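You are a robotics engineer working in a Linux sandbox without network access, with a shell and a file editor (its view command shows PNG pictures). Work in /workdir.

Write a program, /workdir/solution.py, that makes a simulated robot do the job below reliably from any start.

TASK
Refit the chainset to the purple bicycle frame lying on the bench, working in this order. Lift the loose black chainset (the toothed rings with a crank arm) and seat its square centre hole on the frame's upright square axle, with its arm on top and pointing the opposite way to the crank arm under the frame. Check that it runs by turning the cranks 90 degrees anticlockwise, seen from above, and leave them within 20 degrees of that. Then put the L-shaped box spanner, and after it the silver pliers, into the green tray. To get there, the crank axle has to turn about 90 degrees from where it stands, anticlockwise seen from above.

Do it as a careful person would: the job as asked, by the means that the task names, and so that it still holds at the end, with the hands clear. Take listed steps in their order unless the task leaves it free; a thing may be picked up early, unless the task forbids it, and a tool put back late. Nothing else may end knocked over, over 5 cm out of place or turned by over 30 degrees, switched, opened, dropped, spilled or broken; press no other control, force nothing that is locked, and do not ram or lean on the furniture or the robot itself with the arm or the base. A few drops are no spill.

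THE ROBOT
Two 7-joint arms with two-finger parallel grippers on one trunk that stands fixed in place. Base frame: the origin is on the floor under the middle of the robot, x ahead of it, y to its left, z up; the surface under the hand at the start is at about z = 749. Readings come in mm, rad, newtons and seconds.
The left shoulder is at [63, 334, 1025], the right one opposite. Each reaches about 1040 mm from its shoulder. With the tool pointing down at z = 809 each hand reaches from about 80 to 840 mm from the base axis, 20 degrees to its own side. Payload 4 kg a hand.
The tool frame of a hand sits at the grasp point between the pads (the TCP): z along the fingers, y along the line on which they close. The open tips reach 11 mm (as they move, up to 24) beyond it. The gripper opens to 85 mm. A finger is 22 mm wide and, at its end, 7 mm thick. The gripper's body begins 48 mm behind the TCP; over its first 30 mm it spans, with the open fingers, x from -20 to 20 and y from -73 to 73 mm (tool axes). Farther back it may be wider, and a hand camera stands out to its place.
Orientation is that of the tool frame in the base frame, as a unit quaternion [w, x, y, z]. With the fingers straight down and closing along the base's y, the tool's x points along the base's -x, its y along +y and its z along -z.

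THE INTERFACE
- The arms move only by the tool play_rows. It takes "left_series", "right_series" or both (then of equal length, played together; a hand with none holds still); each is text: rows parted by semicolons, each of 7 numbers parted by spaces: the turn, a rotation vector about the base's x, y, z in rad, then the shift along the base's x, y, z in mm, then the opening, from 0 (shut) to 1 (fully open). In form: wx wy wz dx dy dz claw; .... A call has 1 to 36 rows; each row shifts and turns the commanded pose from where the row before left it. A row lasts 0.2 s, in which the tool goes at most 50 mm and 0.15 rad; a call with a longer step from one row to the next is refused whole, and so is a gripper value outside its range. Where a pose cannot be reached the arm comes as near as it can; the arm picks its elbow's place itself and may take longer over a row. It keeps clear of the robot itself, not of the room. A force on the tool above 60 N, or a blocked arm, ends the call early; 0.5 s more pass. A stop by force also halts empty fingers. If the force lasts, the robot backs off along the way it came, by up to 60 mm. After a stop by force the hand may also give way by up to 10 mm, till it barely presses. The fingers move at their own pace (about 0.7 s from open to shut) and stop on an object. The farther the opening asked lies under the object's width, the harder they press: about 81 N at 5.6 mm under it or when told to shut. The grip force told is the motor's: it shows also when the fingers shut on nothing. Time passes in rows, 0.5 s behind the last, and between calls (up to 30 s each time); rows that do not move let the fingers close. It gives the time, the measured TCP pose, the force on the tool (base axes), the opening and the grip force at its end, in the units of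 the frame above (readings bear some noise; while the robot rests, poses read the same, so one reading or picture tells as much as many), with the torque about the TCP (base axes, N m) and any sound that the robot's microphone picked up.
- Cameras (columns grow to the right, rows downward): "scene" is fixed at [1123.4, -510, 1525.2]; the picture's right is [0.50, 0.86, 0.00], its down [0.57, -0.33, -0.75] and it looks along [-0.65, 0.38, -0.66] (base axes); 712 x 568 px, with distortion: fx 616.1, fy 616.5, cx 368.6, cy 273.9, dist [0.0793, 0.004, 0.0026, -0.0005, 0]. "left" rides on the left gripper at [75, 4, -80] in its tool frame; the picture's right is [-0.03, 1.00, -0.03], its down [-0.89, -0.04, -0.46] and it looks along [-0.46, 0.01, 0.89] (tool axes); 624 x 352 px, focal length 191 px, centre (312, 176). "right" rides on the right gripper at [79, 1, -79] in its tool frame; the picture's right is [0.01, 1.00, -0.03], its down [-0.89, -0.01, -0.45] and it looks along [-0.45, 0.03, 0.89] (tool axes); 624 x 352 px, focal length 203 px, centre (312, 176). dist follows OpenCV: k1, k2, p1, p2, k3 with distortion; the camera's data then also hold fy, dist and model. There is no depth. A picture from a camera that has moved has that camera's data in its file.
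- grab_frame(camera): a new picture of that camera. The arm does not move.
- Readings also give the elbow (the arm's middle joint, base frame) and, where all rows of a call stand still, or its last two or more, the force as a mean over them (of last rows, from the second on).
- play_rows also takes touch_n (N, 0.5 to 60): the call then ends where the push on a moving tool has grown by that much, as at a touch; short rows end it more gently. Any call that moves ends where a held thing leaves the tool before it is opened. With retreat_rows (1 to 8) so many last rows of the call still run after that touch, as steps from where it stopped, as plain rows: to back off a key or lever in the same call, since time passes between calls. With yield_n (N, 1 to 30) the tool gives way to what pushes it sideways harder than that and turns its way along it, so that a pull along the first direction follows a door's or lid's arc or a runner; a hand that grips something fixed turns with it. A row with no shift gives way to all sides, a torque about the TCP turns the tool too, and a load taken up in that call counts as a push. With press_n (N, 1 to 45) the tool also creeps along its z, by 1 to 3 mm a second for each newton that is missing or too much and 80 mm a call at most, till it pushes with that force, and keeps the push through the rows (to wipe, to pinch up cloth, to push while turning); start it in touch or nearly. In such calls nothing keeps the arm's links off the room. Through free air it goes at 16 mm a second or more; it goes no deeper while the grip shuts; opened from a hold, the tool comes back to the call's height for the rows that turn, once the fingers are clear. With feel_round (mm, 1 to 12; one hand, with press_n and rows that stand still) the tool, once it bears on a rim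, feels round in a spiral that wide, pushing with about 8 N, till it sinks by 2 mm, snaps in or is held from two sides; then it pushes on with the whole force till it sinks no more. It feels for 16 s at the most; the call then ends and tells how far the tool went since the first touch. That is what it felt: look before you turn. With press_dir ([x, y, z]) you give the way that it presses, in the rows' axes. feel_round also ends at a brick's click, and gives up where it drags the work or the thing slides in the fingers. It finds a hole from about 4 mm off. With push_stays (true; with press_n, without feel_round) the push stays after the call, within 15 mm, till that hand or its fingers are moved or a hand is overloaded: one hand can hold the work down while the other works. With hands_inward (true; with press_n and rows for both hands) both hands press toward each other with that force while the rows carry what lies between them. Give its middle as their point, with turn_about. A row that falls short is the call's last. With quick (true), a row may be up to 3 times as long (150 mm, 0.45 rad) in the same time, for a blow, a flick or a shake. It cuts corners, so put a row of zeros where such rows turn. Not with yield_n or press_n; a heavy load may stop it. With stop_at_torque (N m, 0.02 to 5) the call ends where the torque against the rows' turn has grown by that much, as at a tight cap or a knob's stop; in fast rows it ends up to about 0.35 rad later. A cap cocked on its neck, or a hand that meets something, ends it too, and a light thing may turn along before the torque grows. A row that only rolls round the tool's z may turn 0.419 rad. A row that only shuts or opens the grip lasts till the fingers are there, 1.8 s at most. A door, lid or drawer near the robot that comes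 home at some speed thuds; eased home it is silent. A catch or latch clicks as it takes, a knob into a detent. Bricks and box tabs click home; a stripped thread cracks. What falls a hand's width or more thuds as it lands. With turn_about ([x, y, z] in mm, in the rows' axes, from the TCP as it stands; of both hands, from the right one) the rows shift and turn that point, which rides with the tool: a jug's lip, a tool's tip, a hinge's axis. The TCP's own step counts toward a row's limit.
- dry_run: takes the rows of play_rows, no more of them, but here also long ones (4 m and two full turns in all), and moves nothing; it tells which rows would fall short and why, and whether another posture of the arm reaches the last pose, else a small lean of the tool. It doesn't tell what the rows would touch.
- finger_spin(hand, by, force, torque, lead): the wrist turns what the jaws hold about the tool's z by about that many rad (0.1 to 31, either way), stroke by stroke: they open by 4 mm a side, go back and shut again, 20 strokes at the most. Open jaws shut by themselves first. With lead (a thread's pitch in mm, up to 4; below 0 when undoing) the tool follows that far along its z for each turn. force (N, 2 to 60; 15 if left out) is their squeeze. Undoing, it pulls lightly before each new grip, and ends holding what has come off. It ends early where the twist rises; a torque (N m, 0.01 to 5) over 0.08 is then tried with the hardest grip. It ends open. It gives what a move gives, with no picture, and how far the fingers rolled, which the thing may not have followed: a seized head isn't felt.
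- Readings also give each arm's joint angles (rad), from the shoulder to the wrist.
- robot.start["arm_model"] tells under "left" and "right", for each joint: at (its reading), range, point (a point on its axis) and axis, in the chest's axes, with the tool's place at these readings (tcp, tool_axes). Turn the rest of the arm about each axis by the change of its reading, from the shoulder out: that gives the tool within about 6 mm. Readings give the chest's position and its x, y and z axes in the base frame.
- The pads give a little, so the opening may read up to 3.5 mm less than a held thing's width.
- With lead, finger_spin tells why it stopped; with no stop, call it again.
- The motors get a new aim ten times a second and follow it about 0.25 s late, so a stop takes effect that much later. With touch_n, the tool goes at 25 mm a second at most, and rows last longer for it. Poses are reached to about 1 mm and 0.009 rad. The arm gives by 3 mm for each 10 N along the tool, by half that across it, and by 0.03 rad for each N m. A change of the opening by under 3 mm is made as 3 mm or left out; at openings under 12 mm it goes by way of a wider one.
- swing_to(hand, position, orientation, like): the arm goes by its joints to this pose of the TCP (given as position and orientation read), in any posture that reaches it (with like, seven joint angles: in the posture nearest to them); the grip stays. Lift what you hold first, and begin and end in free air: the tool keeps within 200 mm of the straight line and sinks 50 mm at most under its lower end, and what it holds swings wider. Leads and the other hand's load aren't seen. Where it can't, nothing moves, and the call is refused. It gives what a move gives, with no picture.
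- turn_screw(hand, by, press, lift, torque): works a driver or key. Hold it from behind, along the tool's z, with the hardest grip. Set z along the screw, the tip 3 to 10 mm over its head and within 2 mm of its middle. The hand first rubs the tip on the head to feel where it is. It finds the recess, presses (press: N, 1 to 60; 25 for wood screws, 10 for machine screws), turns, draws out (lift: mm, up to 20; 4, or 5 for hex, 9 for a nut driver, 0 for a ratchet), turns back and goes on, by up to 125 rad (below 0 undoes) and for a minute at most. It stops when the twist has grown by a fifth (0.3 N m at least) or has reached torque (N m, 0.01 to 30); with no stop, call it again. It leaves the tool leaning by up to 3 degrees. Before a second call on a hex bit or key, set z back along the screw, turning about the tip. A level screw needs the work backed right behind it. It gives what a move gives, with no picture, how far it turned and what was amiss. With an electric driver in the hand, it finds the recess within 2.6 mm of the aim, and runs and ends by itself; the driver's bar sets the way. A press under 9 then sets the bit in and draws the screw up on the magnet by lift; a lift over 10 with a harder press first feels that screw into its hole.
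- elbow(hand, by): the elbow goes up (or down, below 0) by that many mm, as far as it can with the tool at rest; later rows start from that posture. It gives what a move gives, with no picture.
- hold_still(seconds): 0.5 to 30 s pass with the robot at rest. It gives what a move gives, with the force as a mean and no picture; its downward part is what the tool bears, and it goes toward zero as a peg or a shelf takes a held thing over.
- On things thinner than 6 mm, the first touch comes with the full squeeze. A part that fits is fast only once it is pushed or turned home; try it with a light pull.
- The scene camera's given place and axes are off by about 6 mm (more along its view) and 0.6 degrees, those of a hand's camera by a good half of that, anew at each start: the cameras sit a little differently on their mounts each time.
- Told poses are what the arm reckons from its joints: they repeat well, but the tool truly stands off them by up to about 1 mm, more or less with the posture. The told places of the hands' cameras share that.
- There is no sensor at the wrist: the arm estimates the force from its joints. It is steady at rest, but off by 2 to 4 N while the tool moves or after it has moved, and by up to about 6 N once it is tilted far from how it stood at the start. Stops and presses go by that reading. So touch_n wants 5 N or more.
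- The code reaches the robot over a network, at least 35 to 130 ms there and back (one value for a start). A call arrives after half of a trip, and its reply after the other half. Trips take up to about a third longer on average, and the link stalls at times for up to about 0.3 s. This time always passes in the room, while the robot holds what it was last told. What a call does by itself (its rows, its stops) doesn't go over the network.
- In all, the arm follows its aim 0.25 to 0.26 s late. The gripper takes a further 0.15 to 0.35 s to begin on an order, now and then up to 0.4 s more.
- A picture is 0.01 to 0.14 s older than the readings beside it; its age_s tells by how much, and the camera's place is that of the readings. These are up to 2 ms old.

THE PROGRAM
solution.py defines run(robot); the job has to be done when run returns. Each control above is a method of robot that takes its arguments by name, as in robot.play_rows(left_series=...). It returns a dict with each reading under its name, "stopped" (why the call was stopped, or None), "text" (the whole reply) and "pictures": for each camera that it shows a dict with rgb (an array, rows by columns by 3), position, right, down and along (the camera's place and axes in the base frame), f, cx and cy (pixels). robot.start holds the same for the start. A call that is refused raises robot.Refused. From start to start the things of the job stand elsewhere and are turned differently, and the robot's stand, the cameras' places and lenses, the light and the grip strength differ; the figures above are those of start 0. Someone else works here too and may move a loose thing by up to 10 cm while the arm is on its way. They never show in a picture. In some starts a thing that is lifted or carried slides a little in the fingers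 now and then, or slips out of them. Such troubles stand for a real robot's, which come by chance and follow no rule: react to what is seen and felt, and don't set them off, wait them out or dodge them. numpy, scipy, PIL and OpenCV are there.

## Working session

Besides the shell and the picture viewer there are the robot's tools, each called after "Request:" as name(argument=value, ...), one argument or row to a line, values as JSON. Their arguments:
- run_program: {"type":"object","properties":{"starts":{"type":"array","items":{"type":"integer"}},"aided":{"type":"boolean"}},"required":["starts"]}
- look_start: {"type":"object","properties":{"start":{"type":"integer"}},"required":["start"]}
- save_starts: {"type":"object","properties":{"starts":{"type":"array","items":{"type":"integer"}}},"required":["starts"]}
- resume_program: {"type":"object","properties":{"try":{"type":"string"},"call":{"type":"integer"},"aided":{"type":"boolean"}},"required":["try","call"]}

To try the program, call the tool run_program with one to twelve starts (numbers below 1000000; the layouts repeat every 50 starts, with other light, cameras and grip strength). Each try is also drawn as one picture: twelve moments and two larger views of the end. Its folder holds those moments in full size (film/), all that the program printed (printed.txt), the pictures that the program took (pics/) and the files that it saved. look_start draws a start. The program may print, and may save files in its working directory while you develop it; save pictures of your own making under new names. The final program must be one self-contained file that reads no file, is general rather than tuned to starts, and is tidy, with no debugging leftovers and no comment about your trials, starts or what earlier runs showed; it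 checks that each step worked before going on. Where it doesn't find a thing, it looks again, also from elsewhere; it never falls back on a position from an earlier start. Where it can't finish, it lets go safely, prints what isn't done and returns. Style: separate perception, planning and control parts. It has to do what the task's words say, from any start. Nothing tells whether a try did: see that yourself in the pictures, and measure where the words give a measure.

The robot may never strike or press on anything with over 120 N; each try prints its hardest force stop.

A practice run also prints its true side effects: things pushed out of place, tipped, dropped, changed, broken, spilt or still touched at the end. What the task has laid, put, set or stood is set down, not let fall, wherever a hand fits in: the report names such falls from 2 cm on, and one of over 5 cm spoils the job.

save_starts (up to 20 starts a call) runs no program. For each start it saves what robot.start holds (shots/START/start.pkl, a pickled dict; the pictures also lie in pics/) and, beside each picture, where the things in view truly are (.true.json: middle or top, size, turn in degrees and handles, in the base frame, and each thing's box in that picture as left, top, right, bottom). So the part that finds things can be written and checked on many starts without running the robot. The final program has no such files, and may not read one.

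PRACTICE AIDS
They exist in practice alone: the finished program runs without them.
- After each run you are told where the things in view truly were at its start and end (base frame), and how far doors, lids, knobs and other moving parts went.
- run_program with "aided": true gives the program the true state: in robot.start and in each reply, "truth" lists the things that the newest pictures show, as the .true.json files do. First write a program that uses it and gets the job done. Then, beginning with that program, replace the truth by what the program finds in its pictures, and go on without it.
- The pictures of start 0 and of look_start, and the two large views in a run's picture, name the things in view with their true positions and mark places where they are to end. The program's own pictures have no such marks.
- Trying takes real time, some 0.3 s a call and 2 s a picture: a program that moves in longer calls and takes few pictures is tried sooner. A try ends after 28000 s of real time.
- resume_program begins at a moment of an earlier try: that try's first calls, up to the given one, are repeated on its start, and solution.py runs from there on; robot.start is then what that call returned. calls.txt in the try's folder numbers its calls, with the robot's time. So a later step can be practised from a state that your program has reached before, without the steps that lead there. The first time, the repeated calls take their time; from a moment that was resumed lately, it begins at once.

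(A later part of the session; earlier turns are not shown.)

View /workdir/v/a.png

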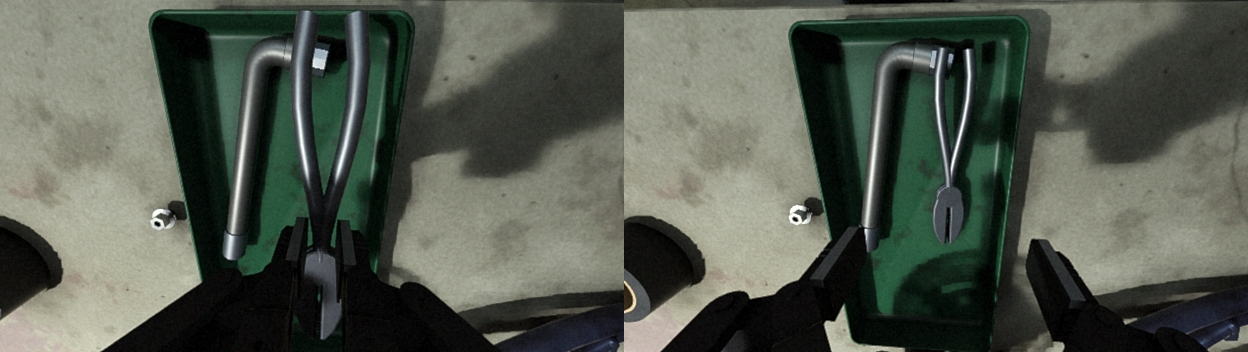

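```bash
cd /workdir; sed -n 108,150p runs/032_start122/log.txt | cut -c1-200; cat src/c_perception.py
```

```text
    see_tray -> (537.7 182.2 743.5 y1.9 t0.0) s=0.99  0.2s
78 grab_frame {'camera': 'right'}
    see_tool -> (540.0 -419.3 743.5 y143.6 t0.0) s=0.89  7.4s
    plan_tray_place -> [75.09 (465.3 194.8 746.5 y-166.1 t0.0)]  0.2s
    plan_tray_place -> [103.29 (488.6 215.6 746.5 y-178.1 t0.0)]  0.2s
    plan_tray_place -> [16.10 (476.8 210.2 746.5 y169.9 t0.0)]  0.1s
    plan_tray_place -> [75.98 (512.7 211.4 746.5 y1.9 t0.0)]  0.1s
79 t159 play_ l n10  (500.0 560.4 1150.3 y0.0 t0.4) op85.3 F[-0.5, -0.1, 1.8] q[-26, 26, 5, 53, -2, 100, 29]  
80 t162 play_ r n14  (573.7 -444.8 828.3 y-36.7 t0.4) op85.3 F[-0.2, 0.5, -0.5] q[-12, 42, 2, 87, -2, 51, -23]  
81 grab_frame {'camera': 'right'}
    see_tool_closely -> (540.4 -418.1 743.5 y143.6 t0.0) s=0.95  0.1s
82 t164 play_ r n2  (557.0 -429.2 814.6 y-36.3 t0.3) op85.3 F[0.4, 0.2, 0.3] q[-10, 41, 2, 92, -2, 46, -23]  
83 t165 play_ r n2  (557.1 -429.3 814.5 y-36.3 t0.3) op41.5 F[0.4, 0.2, 0.2] q[-11, 41, 2, 92, -2, 46, -23]  
84 t169 play_ r n30 {'touch_n': 6} (555.7 -430.7 767.2 y-36.5 t0.2) op41.5 F[-0.1, 1.1, -0.3] q[-10, 46, 2, 94, -2, 40, -23] stopped in row 16 (right hand): the force on  
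85 t170 play_ r n1  (555.8 -430.5 770.6 y-36.6 t0.2) op41.5 F[-0.4, 0.6, -1.5] q[-10, 46, 2, 94, -2, 41, -23]  
86 t171 play_ r n2  (556.1 -430.2 770.7 y-36.6 t0.2) op16.8 F[0.0, 1.0, -1.1] q[-10, 46, 2, 94, -2, 41, -23]  
87 t180 play_ r n36  (491.9 211.6 860.9 y-178.2 t0.3) op16.8 F[0.2, 0.0, -3.9] q[42, 69, -46, 31, 42, 88, 118]  
88 t180 play_ r n1  (491.9 211.3 861.4 y-178.3 t0.3) op16.8 F[0.1, 0.3, -3.4] q[42, 69, -46, 32, 42, 87, 118]  
89 grab_frame {'camera': 'right'}
    see_tray_closely -> (537.7 180.2 743.5 y0.3 t0.0) s=0.43  0.1s
90 t182 play_ r n3  (493.3 210.4 826.8 y-179.3 t0.4) op16.8 F[0.4, 0.1, -3.8] q[41, 71, -45, 33, 42, 85, 116]  
91 t185 play_ r n32 {'touch_n': 8} (494.5 210.6 786.5 y-179.8 t0.3) op16.8 F[0.3, 0.2, -0.9] q[41, 73, -44, 37, 42, 79, 115] stopped in row 13 (right hand): the force on  
92 t187 play_ r n23 {'touch_n': 12} (492.7 210.2 786.5 y-179.7 t0.3) op16.8 F[-0.4, -0.5, -1.9] q[41, 73, -44, 37, 42, 79, 114] stopped in row 6 (right hand): the force on t 
93 t188 play_ r n2  (492.4 209.7 786.0 y-179.8 t0.5) op32.8 F[0.5, -0.8, -0.1] q[41, 73, -44, 37, 42, 80, 115]  
94 t190 play_ r n4  (492.8 209.6 876.8 y-179.8 t0.2) op32.8 F[0.6, -0.6, -0.8] q[43, 68, -44, 29, 40, 89, 118]  
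95 t191 play_ r n2  (492.8 209.5 876.4 y-179.8 t0.2) op85.3 F[0.8, -0.9, -0.6] q[43, 68, -44, 29, 40, 90, 118]  
96 grab_frame {'camera': 'right'}
    see_tool_closely -> (513.2 212.5 746.5 y1.2 t0.0) s=0.95  0.2s
PRINT Done: putting the pliers into the tray
97 t198 play_ r n31  (499.6 -560.6 1149.9 y-0.2 t0.3) op85.3 F[-1.1, -0.9, -0.7] q[-32, 27, -9, 52, 4, 101, 25]  
# ======================================================================================
# Perception
# ======================================================================================

Sighting = namedtuple("Sighting", "pose score shape")
SLIDE = (0, 1, 5)
SLIDE_AND_RISE = (0, 1, 2, 5)
ALL_WAYS = (0, 1, 2, 3, 4, 5)
BENCH_GUESS = 749.0
CERTAIN = 0.92


def ramp(values, low, high):
    return np.clip((values - low) / (high - low), 0.0, 1.0)


def colour_channels(rgb):
    """Brightness and hues, scaled so that a clear edge is a step of about 1 or more."""
    red, green, blue = cv2.split(cv2.GaussianBlur(rgb, (0, 0), 0.8))
    total = red + green + blue + 30.0
    return {"light": np.sqrt(cv2.GaussianBlur(rgb.mean(axis=2), (0, 0), 0.6) + 4.0),
            "purple": 3.0 * ramp((blue - green) / total, 0.02, 0.09),
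            "green": 3.0 * ramp((green - red) / total, 0.04, 0.11),
            "pale": 15.0 * (red - green) / total + 0.5 * np.sqrt(red + 4.0),
            "cool": 30.0 * (blue - np.maximum(red, green)) / total}


class View:
    """One picture with its camera's geometry and a mask of what is not hidden in it."""

    def __init__(self, picture, correction=(0.0, 0.0, 0.0), scale=1.0):
        self.origin = np.array(picture["position"], float) + correction
        self.axes = np.array([picture["right"], picture["down"], picture["along"]], float)
        self.focal = scale * np.array([picture["f"], picture.get("fy", picture["f"])], float)
        self.centre = scale * (np.array([picture["cx"], picture["cy"]], float) + 0.5) - 0.5
        self.distortion = picture.get("dist")
        self.channels = colour_channels(cv2.resize(np.asarray(picture["rgb"], np.float32), None, fx=scale, fy=scale,
                                                   interpolation=cv2.INTER_AREA))
        self.clear = np.zeros(self.channels["light"].shape, np.uint8)
        self.clear[2:-2, 2:-2] = 1

    def project(self, points):
        local = (np.asarray(points, float) - self.origin) @ self.axes.T
        flat = local[..., :2] / np.maximum(local[..., 2:], 1.0)
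        if self.distortion is not None:
            k1, k2, p1, p2 = self.distortion[:4]
            x, y = flat[..., :1], flat[..., 1:]
            r2 = x * x + y * y
            flat = flat * (1 + k1 * r2 + k2 * r2 ** 2 + 2 * (p1 * y + p2 * x)) + r2 * [p2, p1]
        return np.clip(flat * self.focal + self.centre, -1e4, 1e4)

    def hide(self, blocks):
        """Mask out what lies behind these convex blocks."""
        for corners in blocks:
            corners = corners[(corners - self.origin) @ self.axes[2] > 5.0]
            if len(corners) > 2:
                hull = cv2.convexHull(np.round(self.project(corners)).astype(np.int32))
                cv2.fillConvexPoly(self.clear, hull, 0)

    def behind(self, spheres, margin):
        """A copy of this view that leaves out what these spheres cover."""
        view = copy.copy(self)
        view.clear = self.clear.copy()
        disc = np.array([direction(angle) for angle in range(0, 360, 30)]) @ self.axes
        view.hide(sphere[:3] + (sphere[3] + margin) * disc for sphere in spheres)
        return view

    def sample(self, channel, pixels, order=1):
        return map_coordinates(self.channels[channel], [pixels[..., 1], pixels[..., 0]],
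                               order=order, mode="nearest")

    def shows(self, pixels):
        return map_coordinates(self.clear, [pixels[..., 1], pixels[..., 0]], order=0) > 0

    def trace(self, edge, pose):
        """Where an edge falls in the picture, and its unit normals there."""
        points, normals = pose.apply(edge.points), edge.normals @ pose.R.T
        pixels = self.project(points)
        along = self.project(points + np.cross(pose.R[:, 2], normals)) - pixels
        across = along[:, ::-1] * [1, -1] / (np.linalg.norm(along, axis=1, keepdims=True) + 1e-9)
        outward = ((self.project(points + normals) - pixels) * across).sum(axis=1, keepdims=True)
        return pixels, np.where(outward < 0, -across, across)


def plane_grid(xs, ys):
    return np.stack(np.meshgrid(xs, ys, [0.0], indexing="ij"), axis=-1)[:, :, 0]


def edge_directions(gradient, signed, softness):
    """Gradients (complex) cut to about unit length; unsigned ones have their angle doubled."""
    size = np.abs(gradient) + 1e-9
    return (gradient / size) ** (1 if signed else 2) * size / np.hypot(size, softness)


def edge_field(views, grid, channel, signed):
    """Edge directions on a flat grid of points, averaged over the views that show them."""
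    total, count = 0.0, 0.0
    for view in views:
        pixels = view.project(grid)
        plan = cv2.GaussianBlur(view.sample(channel, pixels), (0, 0), 0.8)
        shown = cv2.erode(view.shows(pixels).astype(np.uint8), np.ones((3, 3), np.uint8))
        along_x, along_y = np.gradient(plan)
        total = total + shown * edge_directions(along_x + 1j * along_y, signed, 0.15)
        count = count + shown
    return (total / np.maximum(count, 1.0)).astype(np.complex64)


def scan(views, model, plane, half_size, step, yaws, count=1):
    """The poses in a patch of a plane at which the model's outline fits the views best."""
    margin = int(model.reach / step) + 2
    cells = [2 * int(half / step) + 1 for half in half_size]
    xs, ys = [(np.arange(n + 2 * margin) - n // 2 - margin) * step for n in cells]
    grid, fields, responses = plane_grid(xs, ys), {}, {}

    def response(edge, z, angle):
        layer = (edge.channel, edge.signed, 4 * step * round(z / (4 * step)))
        sector = round(angle * (1 if edge.signed else 2) / 22.5) % 16
        if layer not in fields:
            fields[layer] = edge_field(views, plane.apply(grid + layer[2] * UP), *layer[:2])
        if (layer, sector) not in responses:
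            c, s, _ = 100 * direction(22.5 * sector)
            responses[layer, sector] = (c * fields[layer].real + s * fields[layer].imag).astype(np.int8)
        return responses[layer, sector]

    best, best_yaw = np.full(cells, -np.inf), np.zeros(cells)
    for yaw in yaws:
        score = np.zeros(cells, np.int16)
        for edge in model.parts.values():
            offsets = np.round(edge.points @ about_z(yaw).T / step).astype(int) + margin
            angles = np.degrees(np.arctan2(edge.normals[:, 1], edge.normals[:, 0])) + yaw
            for (i, j, _), z, angle in zip(offsets.tolist(), edge.points[:, 2].tolist(), angles.tolist()):
                score += response(edge, z, angle)[i:i + cells[0], j:j + cells[1]]
        best_yaw[score > best] = yaw
        best = np.maximum(best, score)

    poses = []
    for _ in range(count):
        i, j = np.unravel_index(best.argmax(), best.shape)
        poses.append(plane @ Pose([xs[i + margin], ys[j + margin], 0.0], about_z(best_yaw[i, j])))
        best[max(i - 15, 0):i + 16, max(j - 15, 0):j + 16] = -np.inf
    return poses


def edge_offsets(view, edge, pixels, normals, reach):
    """For each outline point: how many pixels away the picture's edge lies, and its weight."""
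    steps = np.arange(-reach - 0.5, reach + 0.6, 0.25)
    profile = view.sample(edge.channel, pixels[:, None] + normals[:, None] * steps[:, None], order=2)
    slope, steps = profile[:, 4:] - profile[:, :-4], steps[2:-2]
    slope = slope if edge.signed else np.abs(slope)
    peak = (slope * (1 - 0.4 * (steps / (reach + 1)) ** 2)).argmax(axis=1)
    near = np.abs(np.arange(len(steps)) - peak[:, None]) <= 3
    peak = np.where(near, slope, -np.inf).argmax(axis=1)
    inside = (peak > 0) & (peak < len(steps) - 1)
    peak = np.clip(peak, 1, len(steps) - 2)
    before, top, after = (slope[np.arange(len(peak)), peak + k] for k in (-1, 0, 1))
    fine = np.clip(0.5 * (before - after) / np.minimum(before - 2 * top + after, -1e-6), -1, 1)
    offsets = steps[peak] + 0.25 * fine
    shown = view.shows(pixels) & view.shows(pixels + normals * offsets[:, None])
    return offsets, ramp(top, 0.08, 0.4) * inside * shown


def refine(views, model, pose, freedoms, reaches):
    """Move the pose until the outline lies on the edges, looking ever fewer pixels aside."""
    freedoms = list(freedoms)
    units = np.array([1.0, 1.0, 1.0] + [1.0 / model.reach] * 3)
    for reach in reaches:
        slopes, offsets, weights = [], [], []
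        for view, edge in itertools.product(views, model.parts.values()):
            pixels, normals = view.trace(edge, pose)
            offset, weight = edge_offsets(view, edge, pixels, normals, reach)
            points = pose.apply(edge.points)
            moved = [view.project(points + twist[:3] + np.cross(twist[3:], points - pose.p))
                     for twist in np.diag(units)[freedoms]]
            slopes.append(((np.array(moved) - pixels) * normals).sum(axis=2).T)
            offsets.append(offset)
            weights.append(weight)
        slopes, offsets, weights = np.vstack(slopes), np.hstack(offsets), np.hstack(weights)
        change = np.zeros(len(freedoms))
        for tolerance in reach * np.array([0.6, 0.4, 0.25, 0.18, 0.18]):
            trust = weights / (1 + ((offsets - slopes @ change) / tolerance) ** 2)
            normal = slopes.T @ (slopes * trust[:, None]) + 0.02 * np.eye(len(freedoms))
            change = np.linalg.solve(normal, slopes.T @ (trust * offsets))
        twist = np.zeros(6)
        twist[freedoms] = change * units[freedoms]
        pose = Pose(pose.p + twist[:3], rotation(twist[3:]) @ pose.R)
    return pose


def part_scores(views, model, pose):
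    """For each part of the model, how well the views bear it out: 0 not at all, 1 fully."""
    scores = {}
    for name, edge in model.parts.items():
        total, shown_count = 0.0, 0.0
        for view in views:
            pixels, normals = view.trace(edge, pose)
            spots = pixels + normals * np.array([-0.6, 0.0, 0.6])[:, None, None]
            across, along = [view.sample(edge.channel, spots + way) - view.sample(edge.channel, spots - way)
                             for way in (normals, normals[:, ::-1] * [1, -1])]
            match = edge_directions(across + 1j * along, edge.signed, 0.3).real.max(axis=0)
            shown = view.shows(pixels)
            total += match[shown].sum()
            shown_count += shown.sum()
        lack = max(model.least_shown * len(edge.points) - shown_count, 0.0)
        scores[name] = (total + lack * model.unseen) / (shown_count + lack)
    return scores


def judge(views, model, pose):
    """A sighting scores well only if every part of the model is borne out."""
    scores = list(part_scores(views, model, pose).values())
    return Sighting(pose, model.weight * (0.6 * np.mean(scores) + 0.4 * min(scores)), model)


def best_of(sightings, enough=np.inf):
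    """The best of the sightings, or the first that is good enough."""
    best = None
    for sighting in sightings:
        if best is None or sighting.score > best.score:
            best = sighting
        if best.score >= enough:
            break
    return best


def locate(views, model, plane, half_size, step, yaws, freedoms, count=3):
    poses = scan(views, model, plane, half_size, step, yaws, count)
    return best_of(judge(views, model, refine(views, model, pose, freedoms, (4, 3, 2, 2)))
                   for pose in poses)


def locate_anywhere(view, model, height, step, yaws, freedoms, count=3):
    """Search all of the bench that the arms can reach and that the view may show."""
    middle = np.clip(view.origin[1], -250.0, 250.0)
    return locate([view], model, Pose([560.0, middle, height]), (360, 560), step, yaws, freedoms, count)


def credible(sighting, least):
    return sighting if sighting.score >= least else None


def see_frame(view):
    height = BENCH_GUESS + AXLE_HEIGHT
    return credible(locate_anywhere(view, FRAME, height, 4, range(0, 360, 2), SLIDE_AND_RISE, 2), 0.3)


def judge_lower_crank(views, pose):
    """The crank under the frame is often hidden, so only the two best views count."""
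    scores = sorted(judge([view], LOWER_CRANK, pose).score for view in views)
    return Sighting(pose, np.mean(scores[-2:]), LOWER_CRANK)


def see_axle(views, frame):
    """The top of the axle. Its turn is told best by the lower crank, which lies along one of its flats."""
    square = best_of(locate(views, AXLE, frame.shifted(rise * UP), (24, 24), 0.7, range(0, 90, 5),
                            SLIDE_AND_RISE, 1) for rise in range(-30, 31, 6))
    below = [view.behind(placed(FRAME_BODY, Pose(square.pose.p, frame.R)), 3) for view in views]
    crank = best_of(judge_lower_crank(below, square.pose @ Pose([0, 0, 0], about_z(flat + aside)))
                    for flat in range(0, 360, 90) for aside in np.arange(-12, 12.5, 0.5))
    return credible(square, 0.5) and credible(crank, 0.5)


def settle_chainset(view, model, guess, yaws):
    """Fit the ring, then its turn; if it doesn't fit as guessed, try it leaning every way."""
    def fit(pose, freedoms):
        pose = refine([view], RING, pose, freedoms, (8, 6, 4, 3, 2))
        pose = scan([view], model, pose, (4, 4), 1.3, yaws)[0]
        return judge([view], model, refine([view], model, pose, ALL_WAYS, (3, 2, 2, 1.5, 1.5)))

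    sighting = fit(guess, (0, 1, 2))
    for lean in (0.25, 0.5):
        if sighting.score < 0.75:
            sighting = best_of([sighting] + [fit(guess @ Pose([0, 0, 0], rotation(lean * direction(way))), range(5))
                                             for way in range(0, 360, 60)])
    return sighting


def see_chainset(view, bench):
    rings = [locate_anywhere(view, RING, bench + HUB_DEPTH + rise, 3, [0], (0, 1, 2), 2)
             for rise in range(-10, 171, 15)]
    sightings = []
    while rings and len(sightings) < 3 and not any(sighting.score > 0.75 for sighting in sightings):
        guess = best_of(rings).pose
        sightings.append(settle_chainset(view, CHAINSET_FAR, guess, np.arange(0, 360, 1.5)))
        rings = [ring for ring in rings if not ring.pose.is_near(guess, 40, 180)]
    return credible(best_of(sightings), 0.55)


def see_chainset_closely(view, model, expected):
    """The chainset's pose to a fraction of a millimetre, from just above its hub.

    If it isn't just where expected, it is sought higher and lower, and dipping as it may in the jaws.
    """
    def fit(pose):
        return judge([view], model, refine([view], model, pose, ALL_WAYS, (4, 3, 2, 2, 1.5, 1.5)))

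    sighting = fit(expected)
    guesses = {(rise, 0) for rise in range(-24, 25, 3)} | set(itertools.product((0, -3, -6), range(-3, 31, 3)))
    for rise, dip in sorted(guesses, key=lambda guess: abs(guess[0]) + abs(guess[1])):
        if part_scores([view], model, sighting.pose)["studs"] > 0.9:
            return credible(sighting, 0.45)
        guess = Pose(expected.p + rise * UP, rotation(-np.radians(dip) * view.axes[0]) @ expected.R)
        sighting = best_of([sighting, fit(scan([view], model, guess, (24, 24), 1.2, np.arange(-9, 10, 1.5))[0])])
    return credible(sighting, 0.55)


def see_tray(view, bench):
    return credible(locate_anywhere(view, TRAY, bench, 3, range(0, 180, 2), SLIDE, 1), 0.5)


def see_tray_closely(view, known):
    """The tray from just above it, where its long sides show but its ends may not."""
    pose, score, model = locate([view], TRAY_NEAR, known, (0, 120), 2, range(-30, 31), SLIDE, 1)
    lengthwise = pose.R[:, 0] * (pose.R[:, 0] @ (known.p - pose.p))
    return credible(Sighting(pose.shifted(lengthwise), score, model), 0.3)


def see_tool(view, tool, bench):
    sightings = (locate_anywhere(view, model, bench, 2, range(0, 360, 3), SLIDE, 4) for model in tool.shapes)
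    return credible(best_of(sightings, CERTAIN), 0.68)


def see_tool_in_tray(view, tool, tray):
    sightings = (locate([view], model, tray.shifted(TRAY_FLOOR * UP), TRAY_HALF, 2, range(0, 360, 3), SLIDE)
                 for model in on_green(tool).shapes)
    return credible(best_of(sightings, CERTAIN), 0.7)


def see_tool_closely(view, tool, expected):
    """The tool on the surface where it is expected; an end of it may be out of the picture."""
    sightings = (locate([view], model._replace(unseen=0.45), expected, (110, 110), 2, range(-45, 46, 3), freedoms, 2)
                 for model in tool.shapes for freedoms in (SLIDE, SLIDE_AND_RISE))
    pose, score, model = best_of(sightings, CERTAIN)
    ray = pose.p - view.origin
    return credible(Sighting(pose.shifted(ray * (expected.p[2] - pose.p[2]) / ray[2]), score, model), 0.55)


def see_clutter(view, middle):
    """Spheres on all that is hidden, dark or of another hue, on the bench round a bare middle."""
    grid = plane_grid(np.arange(-240, 241, 3), np.arange(-390, 391, 3)) + middle + 8 * UP
    pixels = view.project(grid)
    hue, light = (cv2.GaussianBlur(view.sample(channel, pixels), (0, 0), 1.0) for channel in ("cool", "light"))
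    bare = np.median(hue[np.linalg.norm(grid - middle, axis=2) < 110])
    dark = light < 0.82 * cv2.morphologyEx(light, cv2.MORPH_CLOSE, np.ones((13, 13), np.uint8))
    odd = dark | (hue > bare + 0.55) | (view.sample("green", pixels) > 1.5) | ~view.shows(pixels)
    spots = np.unique(12 * np.round(grid[odd] / 12), axis=0)
    return np.c_[spots, np.full(len(spots), 6.0)]
```

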